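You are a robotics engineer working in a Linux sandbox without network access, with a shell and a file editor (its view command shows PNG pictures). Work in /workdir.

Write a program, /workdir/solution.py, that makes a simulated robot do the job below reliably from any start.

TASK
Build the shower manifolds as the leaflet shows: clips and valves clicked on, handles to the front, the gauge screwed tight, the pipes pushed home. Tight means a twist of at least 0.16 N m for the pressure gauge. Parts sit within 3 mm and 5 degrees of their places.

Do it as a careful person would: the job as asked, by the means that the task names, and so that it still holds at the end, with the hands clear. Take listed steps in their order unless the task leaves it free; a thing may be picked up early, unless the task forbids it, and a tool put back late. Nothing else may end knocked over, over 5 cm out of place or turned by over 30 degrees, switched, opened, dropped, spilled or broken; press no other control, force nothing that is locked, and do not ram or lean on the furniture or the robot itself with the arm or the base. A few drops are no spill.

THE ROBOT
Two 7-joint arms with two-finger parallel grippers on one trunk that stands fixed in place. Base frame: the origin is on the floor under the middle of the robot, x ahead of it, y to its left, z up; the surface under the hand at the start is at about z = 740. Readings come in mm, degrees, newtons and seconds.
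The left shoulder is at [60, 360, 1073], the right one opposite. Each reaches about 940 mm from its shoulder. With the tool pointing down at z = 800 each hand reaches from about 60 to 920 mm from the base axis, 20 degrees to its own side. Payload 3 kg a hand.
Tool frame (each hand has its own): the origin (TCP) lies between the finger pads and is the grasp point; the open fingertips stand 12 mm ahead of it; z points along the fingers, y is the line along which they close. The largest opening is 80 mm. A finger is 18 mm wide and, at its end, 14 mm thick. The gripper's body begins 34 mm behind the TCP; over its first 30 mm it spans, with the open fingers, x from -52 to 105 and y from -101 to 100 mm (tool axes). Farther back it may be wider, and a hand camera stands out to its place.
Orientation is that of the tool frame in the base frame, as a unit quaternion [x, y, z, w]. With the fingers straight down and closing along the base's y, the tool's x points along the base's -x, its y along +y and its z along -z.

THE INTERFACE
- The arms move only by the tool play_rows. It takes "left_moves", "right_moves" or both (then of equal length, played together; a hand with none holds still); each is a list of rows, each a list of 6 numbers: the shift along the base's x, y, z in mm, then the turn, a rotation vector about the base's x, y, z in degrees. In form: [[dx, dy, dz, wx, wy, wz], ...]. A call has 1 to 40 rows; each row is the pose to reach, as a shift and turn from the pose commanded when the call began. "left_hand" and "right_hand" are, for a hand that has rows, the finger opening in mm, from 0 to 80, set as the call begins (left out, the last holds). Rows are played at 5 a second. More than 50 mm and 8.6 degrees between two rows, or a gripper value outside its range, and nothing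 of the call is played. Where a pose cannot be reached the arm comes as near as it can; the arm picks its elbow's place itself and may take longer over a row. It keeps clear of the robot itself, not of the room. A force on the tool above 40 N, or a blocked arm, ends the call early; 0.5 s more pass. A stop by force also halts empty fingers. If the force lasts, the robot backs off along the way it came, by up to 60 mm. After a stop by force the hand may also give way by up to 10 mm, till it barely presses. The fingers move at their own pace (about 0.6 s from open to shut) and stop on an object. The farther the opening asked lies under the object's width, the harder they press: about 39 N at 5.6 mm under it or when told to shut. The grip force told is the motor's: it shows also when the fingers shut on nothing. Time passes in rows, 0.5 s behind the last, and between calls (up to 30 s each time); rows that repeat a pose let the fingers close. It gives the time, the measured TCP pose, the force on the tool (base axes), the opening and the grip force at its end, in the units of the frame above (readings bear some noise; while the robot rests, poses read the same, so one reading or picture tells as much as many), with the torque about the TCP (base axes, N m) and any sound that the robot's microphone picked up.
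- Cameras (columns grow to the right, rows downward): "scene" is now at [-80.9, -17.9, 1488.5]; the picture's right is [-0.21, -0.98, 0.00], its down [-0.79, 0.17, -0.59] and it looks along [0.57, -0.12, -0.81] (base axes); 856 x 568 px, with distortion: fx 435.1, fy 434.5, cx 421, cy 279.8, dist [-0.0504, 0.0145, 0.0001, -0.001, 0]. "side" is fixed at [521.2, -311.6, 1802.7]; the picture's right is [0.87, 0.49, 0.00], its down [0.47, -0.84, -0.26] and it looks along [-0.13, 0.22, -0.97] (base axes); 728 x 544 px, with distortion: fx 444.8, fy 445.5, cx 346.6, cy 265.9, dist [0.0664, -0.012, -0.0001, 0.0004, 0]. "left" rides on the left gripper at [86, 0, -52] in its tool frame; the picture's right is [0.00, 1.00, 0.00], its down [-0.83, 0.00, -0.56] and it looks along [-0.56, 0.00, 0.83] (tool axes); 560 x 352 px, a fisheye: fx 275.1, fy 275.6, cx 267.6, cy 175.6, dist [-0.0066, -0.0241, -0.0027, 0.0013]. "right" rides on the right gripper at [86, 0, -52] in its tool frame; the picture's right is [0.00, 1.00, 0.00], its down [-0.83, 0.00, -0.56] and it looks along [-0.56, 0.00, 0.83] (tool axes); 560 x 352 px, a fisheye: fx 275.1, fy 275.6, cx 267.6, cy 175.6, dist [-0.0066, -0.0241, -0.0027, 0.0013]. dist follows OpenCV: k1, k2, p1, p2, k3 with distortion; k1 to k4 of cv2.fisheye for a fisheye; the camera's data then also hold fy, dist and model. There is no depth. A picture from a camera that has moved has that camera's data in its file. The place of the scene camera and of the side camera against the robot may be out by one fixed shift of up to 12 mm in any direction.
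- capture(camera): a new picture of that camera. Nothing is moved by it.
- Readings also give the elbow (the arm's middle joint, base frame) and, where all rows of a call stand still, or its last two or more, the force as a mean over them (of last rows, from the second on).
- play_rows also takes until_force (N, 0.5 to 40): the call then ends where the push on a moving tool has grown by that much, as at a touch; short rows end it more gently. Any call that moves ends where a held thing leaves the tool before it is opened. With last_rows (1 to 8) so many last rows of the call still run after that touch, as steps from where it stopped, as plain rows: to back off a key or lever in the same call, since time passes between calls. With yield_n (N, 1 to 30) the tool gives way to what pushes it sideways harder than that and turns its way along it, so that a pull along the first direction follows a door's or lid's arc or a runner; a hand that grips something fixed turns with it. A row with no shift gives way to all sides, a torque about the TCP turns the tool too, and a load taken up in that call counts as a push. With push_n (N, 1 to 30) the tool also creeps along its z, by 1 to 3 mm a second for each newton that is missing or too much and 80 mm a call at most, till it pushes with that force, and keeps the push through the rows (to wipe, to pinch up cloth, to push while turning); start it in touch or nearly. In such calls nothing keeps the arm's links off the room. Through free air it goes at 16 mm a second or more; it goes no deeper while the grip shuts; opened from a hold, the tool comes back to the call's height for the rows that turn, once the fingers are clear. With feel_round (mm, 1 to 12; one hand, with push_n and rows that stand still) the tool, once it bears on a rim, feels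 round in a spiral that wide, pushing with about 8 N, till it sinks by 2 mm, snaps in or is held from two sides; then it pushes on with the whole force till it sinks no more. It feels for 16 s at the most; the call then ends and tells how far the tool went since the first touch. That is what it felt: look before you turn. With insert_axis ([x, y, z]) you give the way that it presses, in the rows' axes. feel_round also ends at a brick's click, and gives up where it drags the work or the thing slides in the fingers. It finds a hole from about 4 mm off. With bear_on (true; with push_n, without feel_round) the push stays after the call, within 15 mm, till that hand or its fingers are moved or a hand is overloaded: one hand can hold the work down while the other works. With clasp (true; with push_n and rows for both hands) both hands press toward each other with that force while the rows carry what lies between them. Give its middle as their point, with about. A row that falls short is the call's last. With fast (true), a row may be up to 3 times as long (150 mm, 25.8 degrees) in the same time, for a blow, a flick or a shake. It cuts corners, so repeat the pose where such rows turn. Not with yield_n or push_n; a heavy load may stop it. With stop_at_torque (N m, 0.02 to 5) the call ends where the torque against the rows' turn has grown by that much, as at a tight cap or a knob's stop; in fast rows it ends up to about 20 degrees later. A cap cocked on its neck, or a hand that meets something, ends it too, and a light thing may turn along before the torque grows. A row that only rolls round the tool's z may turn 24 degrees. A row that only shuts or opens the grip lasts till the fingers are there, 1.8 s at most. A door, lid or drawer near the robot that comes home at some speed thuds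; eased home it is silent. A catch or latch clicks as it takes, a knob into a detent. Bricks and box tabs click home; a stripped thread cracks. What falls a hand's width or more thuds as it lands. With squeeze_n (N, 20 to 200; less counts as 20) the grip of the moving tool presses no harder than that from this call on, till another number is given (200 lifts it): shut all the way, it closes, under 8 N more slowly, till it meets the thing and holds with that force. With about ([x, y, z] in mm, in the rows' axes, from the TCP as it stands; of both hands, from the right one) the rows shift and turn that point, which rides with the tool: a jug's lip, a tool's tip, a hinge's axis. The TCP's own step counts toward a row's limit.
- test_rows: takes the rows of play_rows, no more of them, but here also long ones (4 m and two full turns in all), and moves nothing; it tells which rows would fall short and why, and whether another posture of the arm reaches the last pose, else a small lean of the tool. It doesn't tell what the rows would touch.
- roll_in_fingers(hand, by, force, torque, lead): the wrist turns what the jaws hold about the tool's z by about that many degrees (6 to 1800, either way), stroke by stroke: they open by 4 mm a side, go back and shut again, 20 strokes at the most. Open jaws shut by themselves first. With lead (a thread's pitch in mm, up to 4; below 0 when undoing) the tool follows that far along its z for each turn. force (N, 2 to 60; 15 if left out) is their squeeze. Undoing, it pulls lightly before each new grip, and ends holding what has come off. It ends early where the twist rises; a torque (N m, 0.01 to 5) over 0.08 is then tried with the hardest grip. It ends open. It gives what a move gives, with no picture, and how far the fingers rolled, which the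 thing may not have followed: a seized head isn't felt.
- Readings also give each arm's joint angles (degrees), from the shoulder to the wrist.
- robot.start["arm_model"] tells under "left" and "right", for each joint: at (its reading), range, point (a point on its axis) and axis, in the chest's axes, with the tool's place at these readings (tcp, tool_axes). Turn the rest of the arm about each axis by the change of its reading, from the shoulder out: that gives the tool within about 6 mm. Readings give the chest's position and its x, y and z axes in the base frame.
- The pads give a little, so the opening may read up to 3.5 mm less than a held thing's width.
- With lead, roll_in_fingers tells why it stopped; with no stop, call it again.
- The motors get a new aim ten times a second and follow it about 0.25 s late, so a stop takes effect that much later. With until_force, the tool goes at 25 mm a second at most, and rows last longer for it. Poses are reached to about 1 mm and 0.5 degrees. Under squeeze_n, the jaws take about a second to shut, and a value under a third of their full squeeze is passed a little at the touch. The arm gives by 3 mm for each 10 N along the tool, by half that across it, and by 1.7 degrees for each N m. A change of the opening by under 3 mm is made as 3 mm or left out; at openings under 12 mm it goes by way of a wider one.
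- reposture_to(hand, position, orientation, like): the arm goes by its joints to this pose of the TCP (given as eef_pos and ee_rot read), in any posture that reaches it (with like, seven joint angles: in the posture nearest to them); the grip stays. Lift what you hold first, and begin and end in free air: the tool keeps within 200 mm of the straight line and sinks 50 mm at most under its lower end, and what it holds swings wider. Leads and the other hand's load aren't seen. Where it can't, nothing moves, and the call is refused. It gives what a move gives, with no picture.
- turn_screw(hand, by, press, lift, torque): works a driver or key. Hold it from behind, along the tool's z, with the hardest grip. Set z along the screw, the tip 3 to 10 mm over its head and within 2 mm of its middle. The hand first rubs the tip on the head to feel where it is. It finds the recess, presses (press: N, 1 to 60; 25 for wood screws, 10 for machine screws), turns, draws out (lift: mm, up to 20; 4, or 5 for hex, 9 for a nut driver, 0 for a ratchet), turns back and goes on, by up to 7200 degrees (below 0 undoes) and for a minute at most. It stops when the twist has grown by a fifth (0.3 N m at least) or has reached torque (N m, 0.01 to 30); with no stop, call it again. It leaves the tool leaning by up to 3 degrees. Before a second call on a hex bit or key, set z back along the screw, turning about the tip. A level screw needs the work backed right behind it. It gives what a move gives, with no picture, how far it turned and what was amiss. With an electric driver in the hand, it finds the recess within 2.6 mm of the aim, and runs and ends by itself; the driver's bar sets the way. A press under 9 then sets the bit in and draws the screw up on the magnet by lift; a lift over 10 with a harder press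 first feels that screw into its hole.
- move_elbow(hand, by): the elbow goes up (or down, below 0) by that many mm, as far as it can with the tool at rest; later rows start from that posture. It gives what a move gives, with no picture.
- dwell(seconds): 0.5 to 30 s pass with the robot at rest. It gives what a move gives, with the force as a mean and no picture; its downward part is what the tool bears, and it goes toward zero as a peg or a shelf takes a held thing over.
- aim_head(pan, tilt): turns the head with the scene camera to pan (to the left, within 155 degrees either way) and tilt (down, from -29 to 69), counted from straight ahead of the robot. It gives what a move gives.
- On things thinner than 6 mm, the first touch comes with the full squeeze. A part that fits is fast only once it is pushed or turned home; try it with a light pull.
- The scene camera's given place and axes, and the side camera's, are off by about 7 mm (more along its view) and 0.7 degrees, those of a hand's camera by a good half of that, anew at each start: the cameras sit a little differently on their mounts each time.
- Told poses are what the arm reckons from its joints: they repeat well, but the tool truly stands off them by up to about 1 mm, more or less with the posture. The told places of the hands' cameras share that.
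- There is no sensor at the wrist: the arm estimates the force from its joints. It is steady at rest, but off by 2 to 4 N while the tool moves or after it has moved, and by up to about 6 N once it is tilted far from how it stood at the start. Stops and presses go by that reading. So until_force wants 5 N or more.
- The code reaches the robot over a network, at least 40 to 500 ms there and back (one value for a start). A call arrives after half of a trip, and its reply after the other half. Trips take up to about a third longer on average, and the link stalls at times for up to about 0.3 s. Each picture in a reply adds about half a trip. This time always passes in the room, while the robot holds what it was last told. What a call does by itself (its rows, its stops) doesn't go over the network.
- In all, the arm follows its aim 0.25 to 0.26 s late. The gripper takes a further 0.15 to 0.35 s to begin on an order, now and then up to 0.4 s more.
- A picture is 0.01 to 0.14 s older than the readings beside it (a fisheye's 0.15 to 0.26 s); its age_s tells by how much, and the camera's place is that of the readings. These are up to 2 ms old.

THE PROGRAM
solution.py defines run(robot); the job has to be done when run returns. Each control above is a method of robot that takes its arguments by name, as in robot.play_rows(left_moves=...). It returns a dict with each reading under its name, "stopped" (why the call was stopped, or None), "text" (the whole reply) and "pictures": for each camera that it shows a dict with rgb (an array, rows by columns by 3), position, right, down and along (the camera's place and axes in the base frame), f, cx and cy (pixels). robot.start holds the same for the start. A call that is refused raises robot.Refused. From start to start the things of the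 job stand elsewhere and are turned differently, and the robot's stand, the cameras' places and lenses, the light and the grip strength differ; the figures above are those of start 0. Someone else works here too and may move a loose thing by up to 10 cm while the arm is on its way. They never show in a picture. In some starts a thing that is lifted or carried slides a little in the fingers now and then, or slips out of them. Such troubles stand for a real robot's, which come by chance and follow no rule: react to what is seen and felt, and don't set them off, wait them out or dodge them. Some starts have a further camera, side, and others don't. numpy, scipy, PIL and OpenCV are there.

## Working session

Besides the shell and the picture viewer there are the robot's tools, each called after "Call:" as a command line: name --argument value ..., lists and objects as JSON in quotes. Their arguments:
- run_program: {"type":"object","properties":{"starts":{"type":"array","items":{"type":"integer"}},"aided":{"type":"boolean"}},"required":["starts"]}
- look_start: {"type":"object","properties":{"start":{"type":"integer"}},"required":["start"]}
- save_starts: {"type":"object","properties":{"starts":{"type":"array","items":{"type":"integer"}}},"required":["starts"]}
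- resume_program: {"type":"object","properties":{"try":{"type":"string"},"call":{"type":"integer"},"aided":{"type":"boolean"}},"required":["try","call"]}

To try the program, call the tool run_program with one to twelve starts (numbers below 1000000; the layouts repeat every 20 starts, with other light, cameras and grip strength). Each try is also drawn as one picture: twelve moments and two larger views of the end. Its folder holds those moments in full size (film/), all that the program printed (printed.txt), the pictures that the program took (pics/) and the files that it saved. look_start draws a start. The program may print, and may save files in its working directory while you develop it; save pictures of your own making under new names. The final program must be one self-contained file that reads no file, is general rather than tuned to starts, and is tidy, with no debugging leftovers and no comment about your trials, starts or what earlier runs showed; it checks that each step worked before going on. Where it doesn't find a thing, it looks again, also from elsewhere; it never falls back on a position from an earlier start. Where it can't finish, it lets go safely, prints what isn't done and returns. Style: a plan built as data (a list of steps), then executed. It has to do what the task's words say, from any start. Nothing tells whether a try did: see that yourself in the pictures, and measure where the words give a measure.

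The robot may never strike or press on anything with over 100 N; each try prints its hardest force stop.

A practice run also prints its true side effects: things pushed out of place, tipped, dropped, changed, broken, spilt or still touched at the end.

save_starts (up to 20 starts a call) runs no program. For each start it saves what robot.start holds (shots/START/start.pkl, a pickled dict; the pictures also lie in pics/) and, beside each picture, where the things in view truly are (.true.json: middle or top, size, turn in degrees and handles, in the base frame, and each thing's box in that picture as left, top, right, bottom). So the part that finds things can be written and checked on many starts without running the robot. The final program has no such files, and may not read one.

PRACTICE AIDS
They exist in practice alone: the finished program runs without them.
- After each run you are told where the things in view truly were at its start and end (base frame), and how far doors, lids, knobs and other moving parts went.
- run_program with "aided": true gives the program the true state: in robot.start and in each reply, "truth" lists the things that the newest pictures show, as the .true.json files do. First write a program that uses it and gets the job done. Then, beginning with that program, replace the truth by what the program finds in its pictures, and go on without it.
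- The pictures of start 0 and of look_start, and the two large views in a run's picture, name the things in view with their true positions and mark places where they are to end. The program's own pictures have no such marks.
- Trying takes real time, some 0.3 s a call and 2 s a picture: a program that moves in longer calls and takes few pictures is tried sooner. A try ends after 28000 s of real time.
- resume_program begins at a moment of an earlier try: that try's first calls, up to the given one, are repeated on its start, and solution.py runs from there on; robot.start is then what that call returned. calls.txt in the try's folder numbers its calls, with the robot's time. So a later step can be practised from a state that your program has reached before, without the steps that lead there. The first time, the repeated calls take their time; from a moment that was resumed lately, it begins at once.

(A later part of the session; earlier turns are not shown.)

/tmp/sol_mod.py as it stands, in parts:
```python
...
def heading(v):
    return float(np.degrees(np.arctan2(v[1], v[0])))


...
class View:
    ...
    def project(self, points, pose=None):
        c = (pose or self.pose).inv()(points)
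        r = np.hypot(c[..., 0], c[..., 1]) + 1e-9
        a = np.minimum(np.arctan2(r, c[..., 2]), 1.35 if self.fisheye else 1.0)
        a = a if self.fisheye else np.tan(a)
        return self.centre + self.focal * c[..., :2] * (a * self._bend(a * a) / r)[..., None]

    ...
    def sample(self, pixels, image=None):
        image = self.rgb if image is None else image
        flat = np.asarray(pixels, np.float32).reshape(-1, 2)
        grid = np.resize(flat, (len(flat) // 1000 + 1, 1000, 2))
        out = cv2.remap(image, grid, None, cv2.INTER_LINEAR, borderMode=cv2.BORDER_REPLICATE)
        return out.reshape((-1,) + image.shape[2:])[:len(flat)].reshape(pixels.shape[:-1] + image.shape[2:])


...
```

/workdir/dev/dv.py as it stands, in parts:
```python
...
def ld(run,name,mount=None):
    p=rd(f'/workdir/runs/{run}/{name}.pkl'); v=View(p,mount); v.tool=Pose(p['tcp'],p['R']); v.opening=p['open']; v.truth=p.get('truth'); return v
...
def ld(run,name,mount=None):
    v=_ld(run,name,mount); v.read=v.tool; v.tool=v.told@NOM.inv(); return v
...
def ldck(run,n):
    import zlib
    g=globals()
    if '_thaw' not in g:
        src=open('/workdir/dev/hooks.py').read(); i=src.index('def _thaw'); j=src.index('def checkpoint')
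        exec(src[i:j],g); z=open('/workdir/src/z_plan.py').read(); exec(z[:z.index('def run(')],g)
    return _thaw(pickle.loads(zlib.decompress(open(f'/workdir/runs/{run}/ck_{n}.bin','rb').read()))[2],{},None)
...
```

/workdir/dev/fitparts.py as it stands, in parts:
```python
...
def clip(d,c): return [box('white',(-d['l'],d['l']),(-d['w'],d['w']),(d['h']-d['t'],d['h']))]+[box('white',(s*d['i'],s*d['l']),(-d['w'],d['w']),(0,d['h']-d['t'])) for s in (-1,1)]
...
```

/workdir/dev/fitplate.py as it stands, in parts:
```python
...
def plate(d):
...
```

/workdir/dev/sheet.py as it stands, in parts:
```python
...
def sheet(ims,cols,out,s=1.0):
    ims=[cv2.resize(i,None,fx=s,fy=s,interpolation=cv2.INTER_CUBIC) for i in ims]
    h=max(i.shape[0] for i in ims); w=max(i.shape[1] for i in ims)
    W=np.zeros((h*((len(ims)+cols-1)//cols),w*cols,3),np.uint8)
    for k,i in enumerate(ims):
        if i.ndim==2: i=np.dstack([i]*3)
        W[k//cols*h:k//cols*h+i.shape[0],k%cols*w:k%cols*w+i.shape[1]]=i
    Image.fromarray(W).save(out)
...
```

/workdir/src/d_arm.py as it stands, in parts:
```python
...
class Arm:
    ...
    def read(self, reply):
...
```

```bash
cd /workdir && ls runs/043_start518 runs/043_start518/film | head -60; cat dev/ev.sh; grep -n "sits.*clip" runs/043_start518/log.txt | cut -c1-160
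```

```text
runs/043_start518:
calls.txt
ck_1.bin
ck_10.bin
ck_11.bin
ck_12.bin
ck_13.bin
ck_14.bin
ck_15.bin
ck_16.bin
ck_17.bin
ck_18.bin
ck_19.bin
ck_2.bin
ck_20.bin
ck_21.bin
ck_22.bin
ck_23.bin
ck_24.bin
ck_25.bin
ck_26.bin
ck_3.bin
ck_4.bin
ck_5.bin
ck_6.bin
ck_7.bin
ck_8.bin
ck_9.bin
film
film.png
log.txt
p001.pkl
p002.pkl
p003.pkl
p004.pkl
p005.pkl
p006.pkl
p007.pkl
p008.pkl
p009.pkl
p010.pkl
p011.pkl
p012.pkl
p013.pkl
p014.pkl
p015.pkl
p016.pkl
p017.pkl
p018.pkl
p019.pkl
p020.pkl
p021.pkl
p022.pkl
p023.pkl
p024.pkl
p025.pkl
p026.pkl
p027.pkl
p028.pkl
p029.pkl
#!/bin/bash
# ev.sh run: events of a run
grep -vE "picture|checkpoint|^  loose" /workdir/runs/$1/log.txt | grep -E "^##|way|pick|found|FORCE|TROUBLE|gone|grip|meet|slid|hand': 0\.0|sits|touch|SLIP|heard|waist|examine|felt|firmer" | sed -E 's/ err \[[^]]*\]//; s/ q \[[^]]*\]//; s/stopped in row//' | tr -s ' ' | cut -c1-190
186:  sits cold left clip 0.92 [ 0.  -0.7 -0.5] [-1.1 -0.3  0.1]
211:  sits hot left clip 0.99 [ 0.  -0.7 -0.3] [-1.4  0.1 -0.1]
237:  sits cold right clip 1.0 [ 0.   0.  -0.3] [-0.7 -0.3 -0.5]
313:  sits hot right clip 1.0 [ 0.   0.4 -0.2] [-0.1 -0.2  0. ]
565:  sits cold left clip 0.77 [-0.3 -0.2  1.2] [ 0.1 -0.1  1.1]
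567:  sits hot left clip 0.77 [ 0.2 -0.4 -0.4] [ 0.1 -0.9  1.5]
569:  sits cold right clip 0.82 [ 0.3  0.1 -0.4] [ 0.  -0.4 -1.9]
571:  sits hot right clip 0.79 [ 1.3 -1.1 -2.2] [-0.3 -1.2  0.2]
765:  sits cold left clip 0.74 [-0.1 -0.4  1.7] [ 0.  -0.8  1.2]
767:  sits hot left clip 0.83 [ 0.5 -0.2 -1.1] [ 0.2 -0.8  1.8]
769:  sits cold right clip 0.83 [ 0.3  0.  -0.5] [-0.1 -0.8 -1.9]
771:  sits hot right clip 0.76 [ 0.3  0.1 -0.3] [ 0.  -0.7 -1.4]
```

```bash
cd /workdir && cat src/b_models.py; ls runs/043_start518/film; sed -n 160,190p runs/043_start518/log.txt | cut -c1-170
```

```text
# ---------------------------------------------------------------- the things

ROW_X = {"red": 55.0, "blue": -55.0}
CRADLE_Y = (92.0, -92.0)
SEAT_Z = 14.0
BAR = 24.0
PITCH = 55.0
PORT_Z = 28.0
STUB_TOP = 48.0
BOARD = 6.0
TRAY = vec(165, 115)
TRAY_HEIGHT = 12.0
RAIL = 8.0


def plate_solids():
    """Origin in the middle of the top face, x from the cold row to the hot row."""
    cradle = [box("black", (-12.65, 12.65), (-8.05, 8.05), (0, 13.75))]
    for a in (-1, 1):
        cradle.append(box("black", (a * 12.65, a * 20.4), (-8.05, 8.05), (0, 37)))
        cradle += [box("black", (a * 20.4, a * 26), (b * 8.6, b * 12.4), (0, 28.5)) for b in (-1, 1)]
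    solids = [box("grey", (-109.7, 109.7), (-169.8, 169.8), (-0.5, 0)),
              box("unseen", (-109.6, 109.6), (-169.7, 169.7), (-BOARD, -0.5))]
    for colour, x in ROW_X.items():
        solids.append(box(colour, (x - 30.1, x + 30.1), (124.9, 165.4), (0, 0.05)))
        for y in CRADLE_Y:
            solids += placed(cradle, Pose((x, y, 0)))
    return solids


def manifold_solids(colour):
    """Origin under the middle port, x from the coloured inlet to the closed end."""
    axis = (0, 0, BAR / 2)
    solids = [box("brass", (-104.5, 104.5), (-11.7, 11.7), (0.3, BAR - 0.3)), rod(colour, 10.9, (-157.7, -118), 0, axis),
              rod("unseen", 14.6, (-118, -104.5), 0, axis), rod("unseen", 14.6, (104.5, 117), 0, axis)]
    for x in (-PITCH / 2, PITCH / 2):
        solids.append(box(colour, (x - 9.2, x + 9.2), (-12, 12), (0.6, BAR)))
    for x in (-PITCH, 0, PITCH):
        solids.append(rod("brass", 11, (BAR - 0.3, PORT_Z), 2, (x, 0, 0)))
        stud = colour == "red" and x > 0
        solids.append(rod("brass", 5, (PORT_Z, 40), 2, (x, 0, 0)) if stud
                      else rod("copper", 7.3, (PORT_Z, STUB_TOP - 0.4), 2, (x, 0, 0)))
    return solids


def clip_solids(_colour):
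    """Origin between the feet, x along the bridge."""
    legs = [box("pale", (s * 21.2, s * 25.9), (-7.3, 7.3), (0.3, 23.8)) for s in (-1, 1)]
    return legs + [box("pale", (-25.3, 25.3), (-7.3, 7.3), (23.8, 29.7))]


def gauge_solids(colour):
    """Origin under the nut."""
    return [rod(colour, 24.8, (26, 45.8)), rod("white", 22.1, (45, 45.85)), rod("brass", 10.5, (0, 26))]


def valve_solids(colour, waist=31.0):
    """Origin in the lower mouth, the handle toward -x. The brass waist lies a little nearer to the lower end."""
    return [rod(colour, 12.75, (0.1, waist - 11)), rod(colour, 12.75, (waist + 11, 63.9)),
            rod("brass", 11.4, (waist - 11, waist + 11)), rod("brass", 3, (-18, -10), 0, (0, 0, waist)),
            box(colour, (-27, -17), (-4.25, 4.25), (waist - 16.2, waist + 16.2))]


END_FOR_END = Pose((0, 0, 64), turn(180 * EX))


def pipe_solids(colour):
    """Origin in the lower mouth."""
    return [rod(colour, 7.75, (0, 90)), rod("hole", 5.3, (-0.05, 1)), rod("hole", 5.3, (89, 90.05))]


SOLIDS = {"manifold": manifold_solids, "clip": clip_solids, "gauge": gauge_solids,
          "valve": valve_solids, "pipe": pipe_solids}
POINTS = {kind: surface_points(solids("red"), 3.5) for kind, solids in SOLIDS.items()}
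PLATE = plate_solids()
PLATE_POINTS = surface_points([s for s in PLATE if s.colour == "black"], 3.0)

# ---------------------------------------------------------------- the hand

CAMERA = Pose((86, 0, -52), Rotation.from_matrix([[0, -0.8268, -0.5625], [1, 0, 0], [0, -0.5625, 0.8268]]).as_matrix())


def pad_solids(opening):
    """The finger ends as the hand's camera sees them."""
    solids = []
    for s in (-1, 1):
        def across(a, b):
            return s * (opening / 2 + a), s * (opening / 2 + b)

        solids += [box("black", (-10.1, 9), across(0.6, 8.9), (-5.6, 8.6)),
                   box("white", (-10.1, 9), across(8.9, 13.8), (-5.6, 8.6)),
                   box("unseen", (-10, 8), across(-1, 1.5), (-6, 11)),
                   box("unseen", (-10, 10), across(10.5, 30), (-40, -7))]
    return solids


def hand_solids(opening, pad=0.0):
    """Fingers (the first four), body, camera and wrist, as room that the hand takes up."""
    solids = []
    for s in (-1, 1):
        o = opening / 2
        solids += [box("hand", (-9.5 - pad, 9.5 + pad), (s * (o - pad), s * (o + 14 + pad)), (-9 - pad, 11.5)),
                   box("hand", (-10.5, 10.5), (s * (o + 6), s * (o + 26)), (-34, -9))]
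    return solids + [box("hand", (-22, 22), (-101, 101), (-100, -34)), box("hand", (-53, -22), (-20, 20), (-92, -46)),
                     box("hand", (68, 106), (-17, 17), (-72, -34)), box("hand", (22, 75), (-7, 7), (-92, -58)),
                     rod("hand", 52, (-260, -100))]


00_0s.png
01_41s.png
02_65s.png
03_103s.png
04_151s.png
05_214s.png
06_270s.png
07_384s.png
08_614s.png
09_796s.png
10_885s.png
11_1012s.png
  base 0.88 325 [ 0.2  0.1 -0.  -0.1]
  sits cold manifold 0.79 [ 1.6  0.2 -0.5] [ 0.2 -0.3 -0.1]
== checkpoint 5 call 120 picture 34 real 300 cpu 24
## cold left clip
  way mount clip 7 left left [397.6 177.3 769.9] [396.1  31.  761.3] None
  [189.0] L at [397.6 177.9 809.8] ypr [  0.1  -0.3 -90.5] err [-0.1  0.5 -0.1] F [-0.8  0.4  0.9] T [0.15, -0.24, 0.18] op 63.8 g 0.0 q [ 44   9 -13 159   9  13 -68] {'l
  [189.0] L picture p035 off [0.3 0.5 0.1] bias [ 1.8 -0.  -0.8]
  pick clip 0.89 [ 0.5 -0.5 -0.3] [0.3 0.1 0.9] hold [ 0.  0. 28.] [127.3 127.3   0. ] 0
  [192.0] L at [397.6 175.9 779.4] ypr [ -0.4   0.1 -89.4] err [-0.5 -0.9 -0.2] F [-0.3  0.5  1.6] T [-0.08, -0.04, 0.33] op 63.8 g 0.1 q [ 43  16 -10 156  19   9 -74] {'
  [193.9] L at [397.6 175.9 779.5] ypr [ -0.4   0.1 -89.4] err [-0.5 -0.9 -0.1] F [-0.1  0.6  1.6] T [-0.09, -0.03, 0.34] op 50.5 g 32.9 q [ 43  16 -10 156  19   9 -74] {
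  [195.5] L at [397.4 176.5 811.4] ypr [ -0.4   0.1 -89.4] err [-0.7 -0.3 -0.2] F [-1.8  0.8  1.3] T [0.21, -0.19, 0.14] op 50.5 g 33.6 q [ 47   9 -16 158  11  14 -69]   
  [198.1] L at [395.8  30.4 821.7] ypr [ -0.1   0.1 -89.8] err [-0.4 -0.6 -0.6] F [-0.8  0.   1.4] T [0.18, 0.03, 0.12] op 50.5 g 33.1 q [ 58  16 -12 143   9  22 -52]   
  [198.1] L picture p036 off [-0.2 -0.4 -0.4] bias [ 1.8  0.  -0.7]
  grip 0.8 [ 0.5  0.1 -0.2 -0.   0.7  0.  -0.4  0. ]
  loose 0.8 [ 0.6  0.1 -0.  -0.   0.6  0.  -0.4 -0.2]
  loose 0.81 [ 0.3  0.1 -0.  -0.   1.7  0.  -0.3  0. ]
  loose 0.8 [ 0.4  0.1 -0.  -0.   1.6  0.  -0.3 -0. ]
  base 0.94 631 [ 0.3  0.1  0.2 -0. ]
  [202.2] L at [396.1  29.8 790.3] ypr [ -0.5  -0.3 -89.8] err [-0.3 -0.7 10. ] F [-1.6  0.   2.1] T [0.05, -0.16, 0.12] op 50.5 g 33.2 q [ 56  21  -9 142  12  18 -54] {'
  touch 1.0
  [204.3] L at [396.2  29.7 789. ] ypr [ -0.5  -0.1 -89.8] err [ 0.1 -0.1 18.4] F [-1.1  0.2  2.8] T [0.24, -0.09, 0.13] op 50.5 g 33.0 q [ 55  21  -9 142  12  18 -54] {'
  pushed -0.3 1
  [205.7] L at [396.2  29.7 789. ] ypr [ -0.5  -0.1 -89.8] err [0. 0. 0.] F [-0.7 -0.5  1.2] T [0.21, -0.11, 0.14] op 64.4 g 0.1 q [ 55  21  -9 142  12  18 -54] {'left_ha
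  [207.2] L at [396.6  30.1 834. ] ypr [ -0.5  -0.3 -89.8] err [0.4 0.4 0. ] F [-1.1  1.1  2. ] T [0.16, -0.11, 0.08] op 64.4 g 0.0 q [ 57  14 -11 143   8  23 -51]   
  [207.2] L picture p037 off [ 0.2  0.4 -0.2] bias [ 1.8  0.  -0.8]
  base 0.94 614 [ 0.1 -0.1  0.1 -0.1]
  sits cold left clip 0.92 [ 0.  -0.7 -0.5] [-1.1 -0.3  0.1]
== checkpoint 6 call 134 picture 37 real 328 cpu 25
## hot left clip
  way mount clip 14 left left [557.5 177.7 769.9] [506.1  31.1 761. ] None
  [211.4] L at [557.4 178.3 810.3] ypr [  0.   -0.3 -89. ] err [0.  0.6 0.5] F [-1.4  1.4  1.1] T [-0.1, -0.14, 0.07] op 64.4 g 0.1 q [ 38  25 -17 131  16  26 -80] {'left
```

```bash
cd /workdir && cat dev/dv.py | head -90
```

```text
import glob,pickle,sys,os
for _f in sorted(glob.glob('/workdir/src/[a-y]_*.py')): exec(compile(open(_f).read(),_f,'exec'))
sys.path.insert(0,'/workdir/dev')
from sheet import sheet,rd
np.set_printoptions(precision=2,suppress=True,linewidth=170)
def ld(run,name,mount=None):
    p=rd(f'/workdir/runs/{run}/{name}.pkl'); v=View(p,mount); v.tool=Pose(p['tcp'],p['R']); v.opening=p['open']; v.truth=p.get('truth'); return v
def overlay(v,solids,others=(),s=3,pose=None,crop=True,g=0.8,pad=15,size=None):
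    pose=pose or v.pose
    idx,u,_,px,n,inner=outline(v,solids,list(others)+v.blockers,pose,step=2.5)
    im=(255*(v.rgb/255)**g).astype(np.uint8)
    x0,y0,x1,y1=0,0,im.shape[1],im.shape[0]
    if crop and len(px):
        x0,y0=np.maximum(px.min(0)-pad,0).astype(int); x1,y1=(px.max(0)+pad).astype(int)
    im=im[y0:y1,x0:x1]
    if size: s=min(size/im.shape[0],size/im.shape[1])
    im=cv2.resize(im,None,fx=s,fy=s,interpolation=cv2.INTER_CUBIC)
    for q in px: cv2.circle(im,tuple((((q-[x0,y0])+0.5)*s*16-8).astype(int)),18,(0,255,0),-1,cv2.LINE_AA,4)
    return np.ascontiguousarray(im[::-1,::-1]) if v.fisheye else im
def onz(v,uv,z):
    d=v.rays(np.array(uv,float)); return v.pose.t+d*((z-v.pose.t[2])/d[...,2])[...,None]
def ortho(v,x0,x1,y0,y1,z,s=1.0):
    X,Y=np.meshgrid(np.arange(x1,x0,-1/s),np.arange(y1,y0,-1/s),indexing='ij')
    return v.sample(v.project(np.stack([X,Y,np.full_like(X,z)],-1))).astype(np.uint8)
NOM=Pose((86,0,-52),Rotation.from_matrix(np.array([[0,1,0],[-0.8268,0,-0.5625],[-0.5625,0,0.8268]]).T).as_matrix())
_ld=ld
def ld(run,name,mount=None):
    v=_ld(run,name,mount); v.read=v.tool; v.tool=v.told@NOM.inv(); return v
log=print
_ld2=ld
def ld(run,name,mount=None):
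    p=rd(f'/workdir/runs/{run}/{name}.pkl')
    if mount is None and 'mount' in p: mount=Pose(*p['mount'])
    v=_ld2(run,name,mount); v.blockers=placed(hand_solids(v.opening,1.5)[:5],v.tool); v.name=name; return v
def ldbench(run):
    d=pickle.load(open(f'/workdir/runs/{run}/bench.pkl','rb')); b=Bench(Pose(*d['plate'])); b.trays={k:Pose(*p) for k,p in d['trays'].items()}; b.clutter=d['clutter']; return b
def lds(run,*ns): return [ld(run,f'p{n:03d}') for n in ns]
def ldck(run,n):
    import zlib
    g=globals()
    if '_thaw' not in g:
        src=open('/workdir/dev/hooks.py').read(); i=src.index('def _thaw'); j=src.index('def checkpoint')
        exec(src[i:j],g); z=open('/workdir/src/z_plan.py').read(); exec(z[:z.index('def run(')],g)
    return _thaw(pickle.loads(zlib.decompress(open(f'/workdir/runs/{run}/ck_{n}.bin','rb').read()))[2],{},None)
def diag(v,solids,others=(),size=560,pad=14,g=0.8):
    idx,u,_,px,n,inner=outline(v,solids,list(others)+v.blockers,v.pose)
    im=(255*(v.rgb/255)**g).astype(np.uint8)
    if len(px)<2: return cv2.resize(im,(size,size*352//560))
    off,w=find_borders(v,px,n,inner,2)
    x0,y0=np.maximum(px.min(0)-pad,0).astype(int); x1,y1=(px.max(0)+pad).astype(int)
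    im=im[y0:y1,x0:x1]; s=min(size/im.shape[0],size/im.shape[1])
    im=cv2.resize(im,None,fx=s,fy=s,interpolation=cv2.INTER_CUBIC)
    P=lambda q:tuple((((q-[x0,y0])+0.5)*s*16-8).astype(int))
    for q,nn,o,ww in zip(px,n,off,w):
        c=(255,0,0) if ww<=0.25 else (0,255,0) if abs(o)<1.1 else (255,200,0)
        cv2.circle(im,P(q),28,c,-1,cv2.LINE_AA,4); cv2.line(im,P(q),P(q+o*nn),c,1,cv2.LINE_AA,4)
    return np.ascontiguousarray(im[::-1,::-1])
```

```bash
cd /workdir && grep -n "picture p0\(4[5-9]\|8\|9\)" runs/043_start518/log.txt | cut -c1-80 | head -30; sed -n 555,572p runs/043_start518/log.txt | cut -c1-140; python3 - <<'P'
exec(open('dev/dv.py').read())
run='043_start518'
ims=[]
def crop(n,pt,r=55,s=4):
    v=ld(run,f'p{n:03d}'); q=v.project(np.array([pt],float))[0].astype(int)
    im=(255*(v.rgb/255)**0.8).astype(np.uint8)
    im=np.pad(im,((r,r),(r,r),(0,0)))
    x,y=np.clip(q[0],0,559)+r,np.clip(q[1],0,351)+r
    return cv2.resize(im[y-r:y+r,x-r:x+r][::-1,::-1],None,fx=s,fy=s,interpolation=cv2.INTER_CUBIC)
for n in (45,46,47,48): ims.append(crop(n,(410,31,775),r=70,s=3))
sheet(ims,2,'/tmp/a.png')
P
```

```text
253:  [286.5] L picture p045 off [ 0.  -0.1  0.2] bias [ 1.8 -0.  -0.8]
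255:  [289.6] L picture p046 off [-0.3  0.4 -0.1] bias [ 1.8 -0.  -0.7]
257:  [292.7] L picture p047 off [ 0.4 -0.4  0.3] bias [ 1.8 -0.1 -0.7]
263:  [298.6] L picture p048 off [ 0.8  0.2 -0.1] bias [ 1.9 -0.1 -0.7]
269:  [310.3] L picture p049 off [-0.9 -0.4 -0.3] bias [ 1.8 -0.1 -0.7]
507:  [750.9] R picture p080 off [-0.8 -0.6  1.7] bias [ 0.9 -1.  -1.2]
514:  [755.8] R picture p081 off [0.2 0.9 0.6] bias [ 0.8 -0.9 -1.1]
520:  [765.9] R picture p082 off [-0.1  0.2 -0.7] bias [ 0.9 -0.9 -1.1]
528:  [775.5] R picture p083 off [-0.5 -0.  -0.1] bias [ 0.8 -0.8 -1.1]
535:  [779.6] R picture p084 off [-0.4 -0.   0.6] bias [ 0.8 -0.8 -1.1]
541:  [788.4] R picture p085 off [ 0.6 -0.2 -0.5] bias [ 0.8 -0.7 -1. ]
549:  [797.8] R picture p086 off [-1.2  0.3 -0. ] bias [ 0.8 -0.7 -1. ]
555:  [801.3] R picture p087 off [0.8 0.1 0.3] bias [ 0.8 -0.7 -1.1]
557:  [804.6] R picture p088 off [-0.1  0.1 -0.3] bias [ 0.8 -0.7 -1.1]
559:  [809.2] R picture p089 off [-0.1 -0.1  0.3] bias [ 0.8 -0.7 -1.1]
588:  [817.9] R picture p090 off [-0.1 -0.6 -0.6] bias [ 0.8 -0.7 -1. ]
594:  [827.9] R picture p091 off [ 0.3  0.7 -0. ] bias [ 0.8 -0.8 -1.1]
606:  [836.6] R picture p092 off [-0.9 -1.2 -0.2] bias [ 0.8 -0.8 -1.1]
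610:  [839.4] R picture p093 off [ 0.   0.7 -0.3] bias [ 0.8 -0.8 -1.1]
612:  [842.9] R picture p094 off [ 0.5 -0.6 -0.2] bias [ 0.9 -0.7 -1.1]
619:  [847.5] R picture p095 off [-0.4 -0.2  0.7] bias [ 0.8 -0.8 -1.1]
625:  [858.1] R picture p096 off [ 0.   0.5 -0.5] bias [ 0.8 -0.7 -1.1]
639:  [869.6] R picture p097 off [-0.4 -1.1 -0.8] bias [ 0.8 -0.8 -1.1]
646:  [874.3] R picture p098 off [-0.3  0.1  0.4] bias [ 0.8 -0.8 -1.1]
652:  [885.0] R picture p099 off [0.4 0.3 0.4] bias [ 0.8 -0.8 -1.2]
  [801.3] R picture p087 off [0.8 0.1 0.3] bias [ 0.8 -0.7 -1.1]
  [804.6] R at [ 423.2 -108.7  991.5] ypr [-2.5  4.7 60.2] err [-0.3  0.4 -0.1] F [-2.2  2.4 -2.2] T [-0.38, -0.14, 0.24] op 80.0 g 0.0 q [ 
  [804.6] R picture p088 off [-0.1  0.1 -0.3] bias [ 0.8 -0.7 -1.1]
  [809.2] R at [412.1 -22.  991.5] ypr [  1.5   4.7 -45. ] err [ 0.2 -0.4  0.1] F [-2.1  1.  -2.2] T [-0.2, -0.17, 0.1] op 80.0 g 0.0 q [ 17
  [809.2] R picture p089 off [-0.1 -0.1  0.3] bias [ 0.8 -0.7 -1.1]
  base 0.98 1204 [-0.3 -0.3  0.1  0. ]
  sits hot manifold 0.87 [ 0.1  0.6 -0.9] [1.2 0.1 0.2]
  base 0.98 1204 [-0.3 -0.3  0.1  0. ]
  sits cold manifold 0.91 [ 1.1  0.9 -1. ] [1.7 0.3 0.1]
  base 0.98 1204 [-0.3 -0.3  0.1  0. ]
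  sits cold left clip 0.77 [-0.3 -0.2  1.2] [ 0.1 -0.1  1.1]
  base 0.98 1204 [-0.3 -0.3  0.1  0. ]
  sits hot left clip 0.77 [ 0.2 -0.4 -0.4] [ 0.1 -0.9  1.5]
  base 0.98 1204 [-0.3 -0.3  0.1  0. ]
  sits cold right clip 0.82 [ 0.3  0.1 -0.4] [ 0.  -0.4 -1.9]
  base 0.98 1204 [-0.3 -0.3  0.1  0. ]
  sits hot right clip 0.79 [ 1.3 -1.1 -2.2] [-0.3 -1.2  0.2]
  base 0.8 252 [ 0.   0.2 -0.1  0.1]
```

View /tmp/a.png

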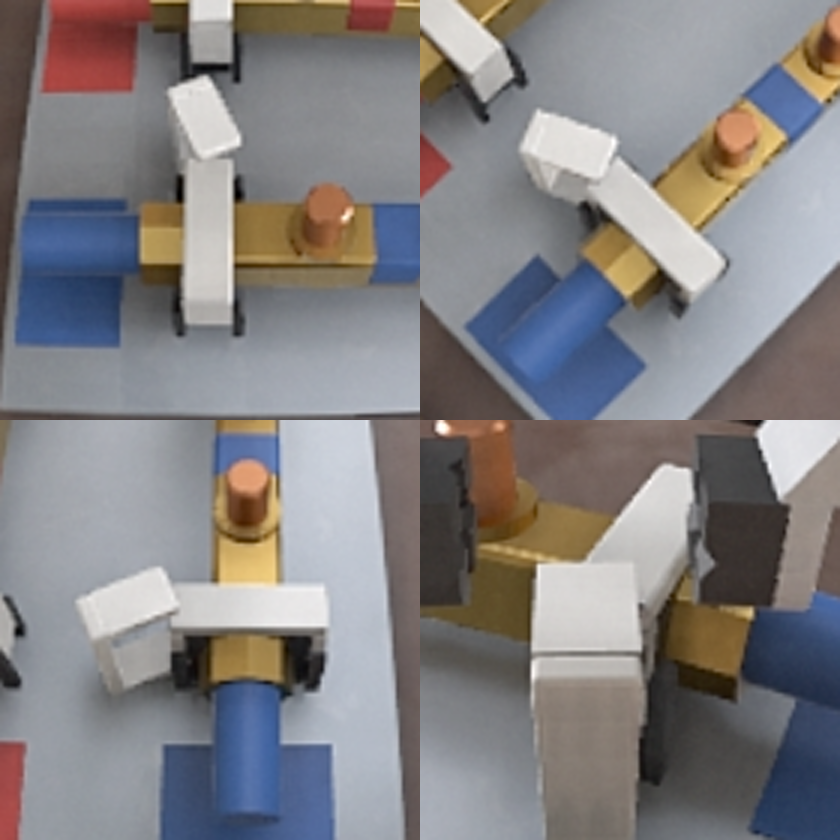

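```bash
cd /workdir && cat src/h_survey.py; tail -30 runs/043_start517/printed.txt; ls runs/043_start517/film
```

```text
# ---------------------------------------------------------------- looking the work over

PLATE_VIEWS = ((260, 0, 15), (230, 45, 5), (210, 90, 0), (260, 90, 28), (230, -45, 10))
TRAY_VIEWS = ((290, 0, 12), (290, 45, 22), (280, 90, 10))
SEARCH_VIEWS = ((260, -30, 25), (260, 30, 8), (250, 90, 25))
HEAP_VIEWS = ((330, 90, 30), (300, 90, -5), (320, 30, 10))


def find_plate(crew):
    """The plate's rough place, from the head's camera."""
    robot = crew.robot
    picture = robot.start["pictures"]["scene"]
    for pan, tilt in ((-10, 52), (10, 48), (-30, 48), (-10, 38)):
        view = View(picture)
        plate, score = spot_plate([view], (500, -50), (350, 550), 740 + BOARD)
        x, share, _ = fit(lambda x: [(view.pose, placed(PLATE, plate.nudged(x)))], (8, 8, 0, 0, 0, 4), [view])
        if score > 0.8 and share > 0.4:
            return plate.nudged(x)
        for arm in crew.arms.values():
            arm.move(raised(arm.goal, 1080), Pose((430, 520 * arm.outward, 1080), DOWN))
        robot.aim_head(pan=pan, tilt=tilt)
        picture = robot.capture(camera="scene")["pictures"]["scene"]
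    raise Trouble("the mounting plate is not to be seen")


def calibrate(crew, arm):
    """Finds from pictures of the plate and the fingers how the camera sits on the hand; gives the plate's pose."""
    plate = crew.bench.plate
    views = crew.look_round(arm, plate((0, 20, 0)), PLATE_VIEWS)
    bare = [View(v.picture) for v in views]
    plate = spot_plate(views[:1], plate.t[:2], (160, 230), plate.t[2])[0]
    x = fit(lambda x: [(views[0].pose, placed(PLATE, plate.nudged(x)))], (8, 8, 0, 0, 0, 4), views[:1], spans=(12, 8, 5))[0]
    plate, mount = plate.nudged(x), Pose()
    for wobble, spans in ((0, (14, 10, 7, 5)), (0.3, (4, 3, 2))):
        def model(x):
            cameras = [v.told @ mount.nudged(x[6:12]) for v in views]
            solids = placed(PLATE, plate.nudged(x[:6]))
            return ([(c.shifted(d), solids) for c, d in zip(cameras, x[12:].reshape(-1, 3))]
                    + [(c, placed(pad_solids(80), v.tool)) for c, v in zip(cameras, views)])

        sigma = [9, 9, 4, 0.1, 0.1, 2, 4, 4, 4, 0.5, 0.5, 0.5] + [wobble] * 3 * len(views)
        x, share, _ = fit(model, sigma, views + bare, spans=spans)
        plate, mount = plate.nudged(x[:6]), mount.nudged(x[6:12])
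        log("  calibrate", arm.side, round(share, 2), plate.t, rotvec(plate.R), mount.t, rotvec(mount.R), x[12:])  #DEV
    if len(views) < 3 or share < 0.6:
        raise Trouble(f"the {arm.side} camera does not make out the plate")
    arm.mount = mount
    return plate


def survey_tray(crew, arm):
    bench = crew.bench
    near = bench.plate((-10, 325 * arm.outward, 0))
    views = crew.look_round(arm, near + 25 * EZ, TRAY_VIEWS)
    tray, score = spot_tray(views, near[:2], bench.table + TRAY_HEIGHT)
    log("  tray", arm.side, tray.t, round(heading(tray.R[:, 0]), 1), round(score, 2))  #DEV
    if score > 0.4:
        bench.trays[arm.side] = tray
    else:
        tray = Pose(near, bench.plate.R)
    bench.loose += detect(views, tray.t[:2], TRAY + 55, STOCK[arm.side], bench, 0.55)
    if arm.side == "left":
        behind = tray((TRAY[0] + 50, -30, 20))
        views += crew.look_round(arm, behind, HEAP_VIEWS)
        bench.clutter = np.vstack([bench.clutter, cloth_points(views, tray((TRAY[0] + 110, 0, 0))[:2], (130, 240), bench.table)])
    else:
        bench.keep_out_behind(tray, TRAY[0] + 15, (-60, 160))


def survey(crew, _step):
    """Learns where the plate, the trays and the parts are."""
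    left, right = crew.arms["left"], crew.arms["right"]
    bench = crew.bench = Bench(find_plate(crew))
    bench.keep_out_behind(bench.plate, 175, (-260, 140))
    bench.plate = calibrate(crew, right)
    survey_tray(crew, right)
    shift = bench.plate.t - calibrate(crew, left).t
    left.shift, left.bias = left.shift + shift, left.bias + shift
    survey_tray(crew, left)
    for part in bench.loose: log("  found", part, part.middle, part.pose.R[2], round(part.score, 2))  #DEV


def take_stock(crew, where):
    """Looks for parts that have gone from their places: round a point, all over the table, at last on top of other things."""
    bench, searched, hints = crew.bench, [], []

    def trust(part):
        return part.score - 0.1 * sum(np.linalg.norm(part.middle - place) < 20 for place in crew.mistaken)

    def accept(least):
        for part in sorted(hints, key=trust, reverse=True):
            if trust(part) > least and part.sort in bench.missing() and has_room(part, bench.solids()):
                part.confirmed = True
                bench.loose.append(part)
                log("  found", part, part.middle, part.pose.R[2], round(part.score, 2))  #DEV

    spots = [bench.plate((x, y, 0)) for x in (0, -170, 190) for y in (0, 320, -320)]
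    spots = sorted(spots, key=lambda s: np.linalg.norm(s - where) + 2 * abs(bench.plate.inv()(s)[0]))
    spots += sorted((bench.plate((0, y, 0)) for y in (560, -560)), key=lambda s: np.linalg.norm(s - where))
    for spot, ways in [(where, TRAY_VIEWS)] + [(s, SEARCH_VIEWS) for s in spots]:
        spot = vec(spot[0], spot[1], bench.table + 30)
        views = crew.look_round(crew.nearest(spot), spot, ways)
        if not views:
            continue
        for part in bench.parts():
            if np.abs(part.middle - spot)[:2].max() < 170 and is_gone(part, views, bench.solids(part)):
                log("  gone", part, part.middle)  #DEV
                crew.forget(part)
        hints += detect(views, spot[:2], (210, 210), bench.missing(), bench, 0.6) if bench.missing() else []
        accept(0.72)
        if not bench.missing():
            return
        searched.append((views, spot))
    for views, spot in searched:
        hints += [part for sort in bench.missing() for part in detect_propped(views, spot[:2], (210, 210), sort, bench)]
        accept(0.8)
    accept(0)


cold manifold: the blue manifold slipped out of the fingers
cold right clip: the clip is not where it was
blue valve 2: the blue valve slipped out of the fingers
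blue valve 3: the blue valve slipped out of the fingers
red pipe 2: the red pipe slipped out of the fingers
red pipe 2: no hand can get at a red pipe
red pipe 2: no hand can get at a red pipe
red pipe 2: no hand can get at a red pipe
red pipe 2: no hand can get at a red pipe
red pipe 2: no hand can get at a red pipe
red pipe 2: no hand can get at a red pipe
red pipe 2: the red pipe is not where it was
not done: red pipe 2, blue pipe 1, blue pipe 2, blue pipe 3, final check, clearing the hands
00_0s.png
01_36s.png
02_81s.png
03_128s.png
04_188s.png
05_293s.png
06_499s.png
07_774s.png
08_905s.png
09_1060s.png
10_1307s.png
11_1478s.png
```

View /workdir/runs/043_start517/film.png

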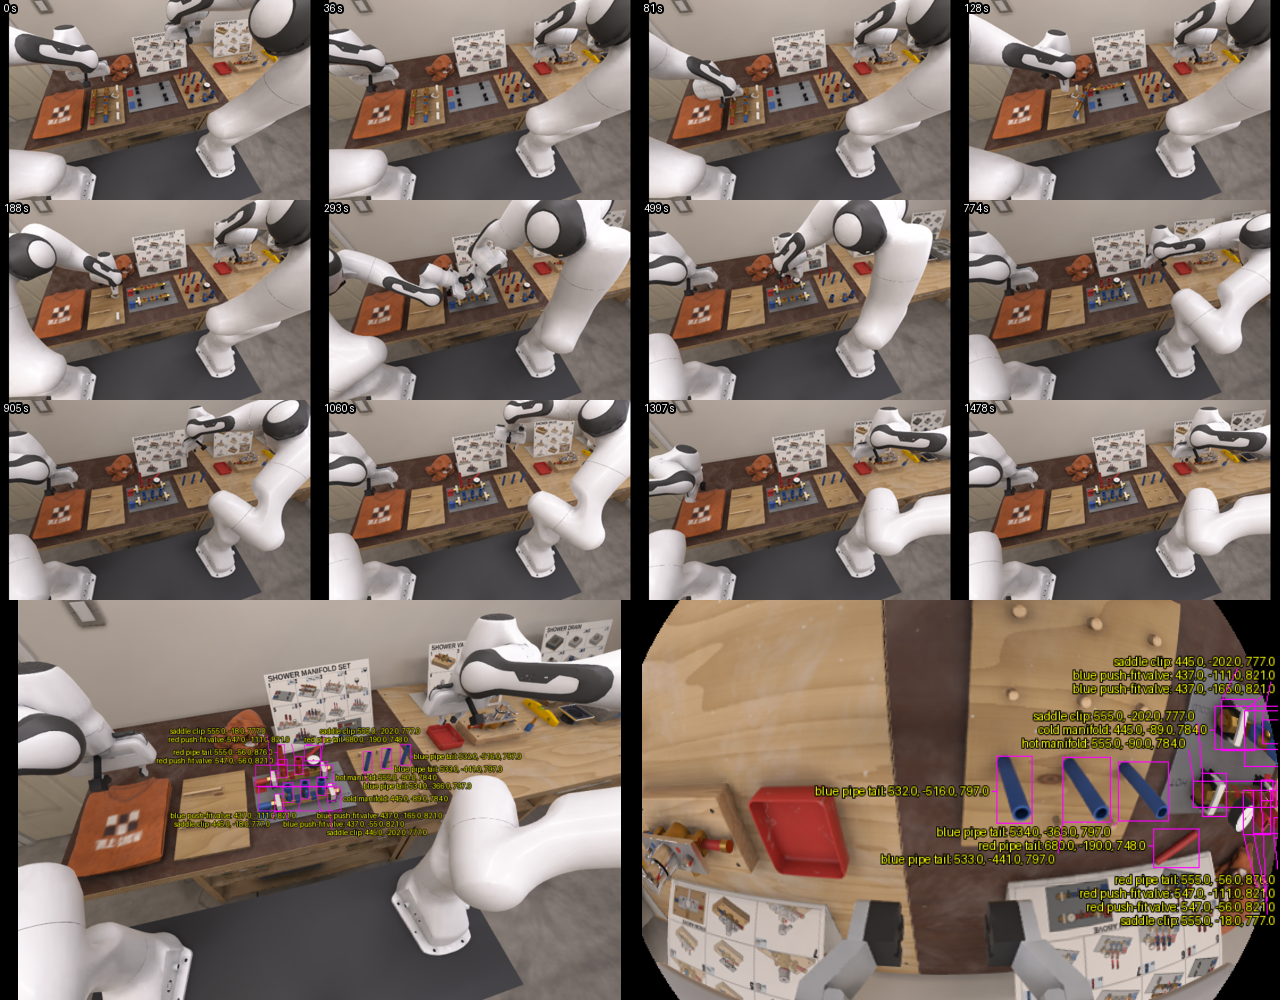

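```bash
cd /workdir && ls runs | tr '\n' ' ' | cut -c1-2500; echo; ls runs/039_start500 | head -5; grep -n "picture p00" runs/039_start500/log.txt | cut -c1-100; cat src/e_find.py | sed -n 1,110p
```

```text
002_start0 003_start0 004_start15 004_start7 005_start0 006_start0 007_start10 007_start3 008_start10 008_start3 009_start10 010_start10 011_start10 012_start10 013_start10 014_start24 014_start35 015_start24 015_start27 015_start32 015_start35 016_start3 017_start23 017_start25 017_start28 017_start47 018_start47 019_start47 020_start47 021_start47 022_start100 022_start101 022_start102 022_start104 022_start106 022_start109 022_start111 022_start112 022_start113 022_start114 023_start109 024_start203 024_start205 024_start207 024_start208 024_start210 024_start215 024_start216 024_start217 024_start218 024_start219 025_start217 026_start217 027_start217 028_start217 029_start219 030_start300 030_start301 030_start302 030_start303 030_start304 030_start305 030_start306 030_start307 030_start308 030_start309 031_start310 031_start311 031_start312 031_start313 031_start314 031_start315 031_start316 031_start317 031_start318 031_start319 032_start400 032_start401 032_start402 032_start403 032_start404 032_start405 032_start406 032_start407 032_start408 032_start409 033_start402 033_start403 034_start402 035_start402 036_start402 037_start403 037_start410 037_start411 037_start412 037_start413 037_start414 037_start415 037_start416 037_start417 037_start418 037_start419 038_start412 039_start500 039_start501 039_start502 039_start503 039_start504 039_start505 039_start506 039_start507 039_start508 039_start509 040_start510 040_start511 040_start512 040_start513 040_start514 040_start515 041_start512 042_start512 043_start505 043_start511 043_start516 043_start517 043_start518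 043_start519 stub tmp 

calls.txt
ck_1.bin
ck_10.bin
ck_11.bin
ck_12.bin
5:  [5.3] R picture p001 off [-0.4 -0.3 -0. ] bias [ 0.1  0.8 -0.8]
7:  [7.6] R picture p002 off [-0.1  0.5  0.1] bias [ 0.1  0.8 -0.8]
9:  [9.9] R picture p003 off [ 0.7 -0.3  0. ] bias [ 0.3  0.7 -0.9]
11:  [12.0] R picture p004 off [ 0.1 -0.2  0.3] bias [ 0.4  0.6 -1. ]
13:  [16.6] R picture p005 off [-0.8  1.  -0.3] bias [ 0.4  0.7 -1. ]
17:  [21.3] R picture p006 off [-0.  -0.9 -0. ] bias [ 0.3  0.8 -0.9]
19:  [23.6] R picture p007 off [ 0.3  0.2 -0.2] bias [ 0.3  0.8 -0.9]
21:  [25.9] R picture p008 off [ 0.4 -0.3  0.1] bias [ 0.3  0.8 -0.9]
25:  [34.7] L picture p009 off [ 0.7 -1.   0.1] bias [ 0.  -1.4  0. ]
# ---------------------------------------------------------------- finding things

class Part:
    def __init__(self, kind, colour, pose, score=0.0):
        self.kind, self.colour, self.pose, self.score = kind, colour, pose, score
        self.shape = SOLIDS[kind](colour)
        self.sort, self.step, self.confirmed, self.examined = (kind, colour), None, False, False

    @property
    def solids(self):
        return placed(self.shape, self.pose)

    @property
    def points(self):
        return self.pose(POINTS[self.kind])

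    @property
    def middle(self):
        return self.pose(MIDDLE[self.kind])

    @property
    def lying(self):
        return abs(self.pose.R[2, 2]) < 0.7

    @property
    def squared(self):
        """The pose; for a manifold rolled about its bar till it is upright or on its side."""
        roll = heading(self.pose.R[2, [2, 1]]) * (self.kind == "manifold")
        return spun(self.kind, self.pose, 90 * np.clip(round(roll / 90), -1, 1) - roll)

    def __str__(self):
        return f"{self.colour} {self.kind}" if self.kind in ("manifold", "valve", "pipe") else self.kind


MIDDLE = {"manifold": (0, 0, 12), "clip": (0, 0, 18), "gauge": (0, 0, 30), "valve": (0, 0, 32), "pipe": (0, 0, 45)}


def spun(kind, pose, by):
    """A part's pose, turned about its long axis."""
    middle = vec(*MIDDLE[kind])
    return pose @ Pose(middle, turn(by * (EX if kind == "manifold" else EZ))) @ Pose(-middle)


def ring(radius, z, n=8):
    return [(radius * np.cos(a), radius * np.sin(a), z) for a in np.arange(n) * 2 * np.pi / n]


# Points of a part that show its colour, and points next to them that do not.
PROBES = {
    "manifold": ([(x, 0, 14) for x in (-152, -138, -124)] + [(x, y, 22) for x in (-27.5, 27.5) for y in (-7, 7)],
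                 [(x, 0, 22) for x in (-170, -100, -70, 0, 60)]),
    "dial": (ring(16, 45.8), ring(26, 45.8)),
    "case": (ring(19, 32), [(0, 0, 3)] + ring(34, 36, 4)),
    "standing valve": (ring(10.3, 63.8, 12) + [(x, 0, z) for x in (-20, -24) for z in (47, 42, 36)], ring(17, 63.8)),
    "lying valve": ([p for z in (4, 15, 49, 60) for p in ring(8, z, 4)] + [(-23, 0, z) for z in (20, 26, 32, 38, 44)],
                    [(5, 0, 32), (0, 0, 32), (0, 0, -10), (0, 0, 74)]),
    "pipe": ([(0, 0, z) for z in range(4, 90, 9)], ring(14, 84, 4)),
}


def lattice(xs, ys, zs):
    return [(x, y, z) for x in xs for y in ys for z in zs]


# A clip has no colour to tell it by: points on the edges of its upper faces, in two sets with the direction across them.
LEGS, SIDES = (-25.9, -21.2, 21.2, 25.9), (-7.3, 7.3)
EDGE_PROBES = {
    "standing clip": ((lattice((-20, -10, 0, 10, 20), SIDES, [29.7]), EY), (lattice((-25.3, 25.3), (-3, 3), [29.7]), EX)),
    "lying clip": ((lattice((-16, -5, 5, 16), [7.3], (23.8, 29.7)), EZ), (lattice(LEGS, [7.3], (5, 12, 19)), EX)),
    "upturned clip": ((lattice((-12, 0, 12), SIDES, [23.8]), EY), (lattice(LEGS, (-3, 3), [0.3]), EX)),
    "clip on end": ((lattice([-25.9], SIDES, (5, 15, 25)), EY), (lattice([-25.9], (-3, 3), (0.3, 29.7)), EZ)),
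}


def rest(kind, rotation, then=(0, 0, 0)):
    """The part turned by the rotation vectors, its lowest point at height 0 and its middle over the origin."""
    R = turn(then) @ turn(rotation)
    depth = max(-s.pose.t[2] + (np.hypot(*s.pose.R[2, :2]) * s.half[0] + abs(s.pose.R[2, 2]) * s.half[2] if s.round
                                else np.abs(s.pose.R[2]) @ s.half) for s in placed(SOLIDS[kind]("red"), Pose(R=R)))
    middle = R @ MIDDLE[kind]
    return Pose((-middle[0], -middle[1], depth), R)


# The ways a part can rest: its pose, the turn about the vertical after which it looks the same, its probes.
RESTS = {
    "manifold": [(rest("manifold", (a, 0, 0)), 360, "manifold") for a in (0, 90, -90)],
    "clip": [(rest("clip", w), period, probes)
             for w, period, probes in (((0, 0, 0), 180, "standing clip"), ((90, 0, 0), 360, "lying clip"),
                                       ((180, 0, 0), 180, "upturned clip"), ((0, 90, 0), 360, "clip on end"))],
    "gauge": [(rest("gauge", (a, 0, 0)), period, probes)
              for a, period, probes in ((0, 0, "dial"), (180, 0, "case"), (90, 360, "case"), (61, 360, "dial"))],
    "valve": [(rest("valve", (0, 0, 0)), 360, "standing valve"),
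              (rest("valve", (0, 0, 18), (90, 0, 0)), 360, "lying valve")],
    "pipe": [(rest("pipe", (0, 0, 0)), 0, "pipe"), (rest("pipe", (90, 0, 0)), 180, "pipe")],
}
# Likewise for a part that has fallen onto something.
PROPPED = {
    "gauge": RESTS["gauge"],
    "clip": RESTS["clip"] + [(rest("clip", (30, 0, 0)), 360, "standing clip")],
    "manifold": [(rest("manifold", (a, 0, 0), (0, b, 0)), 360, "manifold") for a in (0, 90, -90) for b in range(-20, 21, 10)],
    "valve": [(rest("valve", (0, 0, 18), (a, 0, 0)), 360, "lying valve") for a in range(50, 131, 20)],
    "pipe": [(rest("pipe", (a, 0, 0)), 360, "pipe") for a in range(45, 91, 15)],
}


def covered(view, solids):
    """The pixels that show these solids, or nothing of use."""
    height, width, _ = view.rgb.shape
    grid = np.stack(np.meshgrid(np.arange(0, width, 2), np.arange(0, height, 2)), -1) + 0.5
    hit = cast(solids, view.pose.t, view.rays(grid).reshape(-1, 3))[1].reshape(grid.shape[:2]) >= 0
```

```bash
cd /workdir && python3 - <<'P'
exec(open('dev/dv.py').read())
import os
ims=[]
for n in range(300,320):
    run=f'03{0 if n<310 else 1}_start{n}'
    try:
        crew=ldck(run,3)
    except Exception as e:
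        print(run,e); continue
    b=crew['bench'] if isinstance(crew,dict) else crew.bench
    v=ld(run,'p001')
    X,Y=np.meshgrid(np.arange(300,100,-1.6),np.arange(330,-480,-1.6),indexing='ij')
    P=b.plate(np.stack([X,Y,np.full_like(X,-6.0)],-1))
    im=np.nan_to_num(v.sample(v.project(P))).astype(np.uint8).copy()
    for x in (175,200,225):
        r=int((300-x)/1.6); im[r,::6]=(0,255,0)
    for y in (-260,140):
        c=int((330-y)/1.6); im[::6,c]=(0,255,0)
    cv2.putText(im,f'{n} {b.plate.t[0]:.0f} {b.plate.t[1]:.0f} {heading(b.plate.R[:,0]):.0f}',(3,120),0,0.45,(255,255,0),1)
    ims.append(im)
sheet(ims,3,'/tmp/a.png')
P
```

```text
(no output)
```

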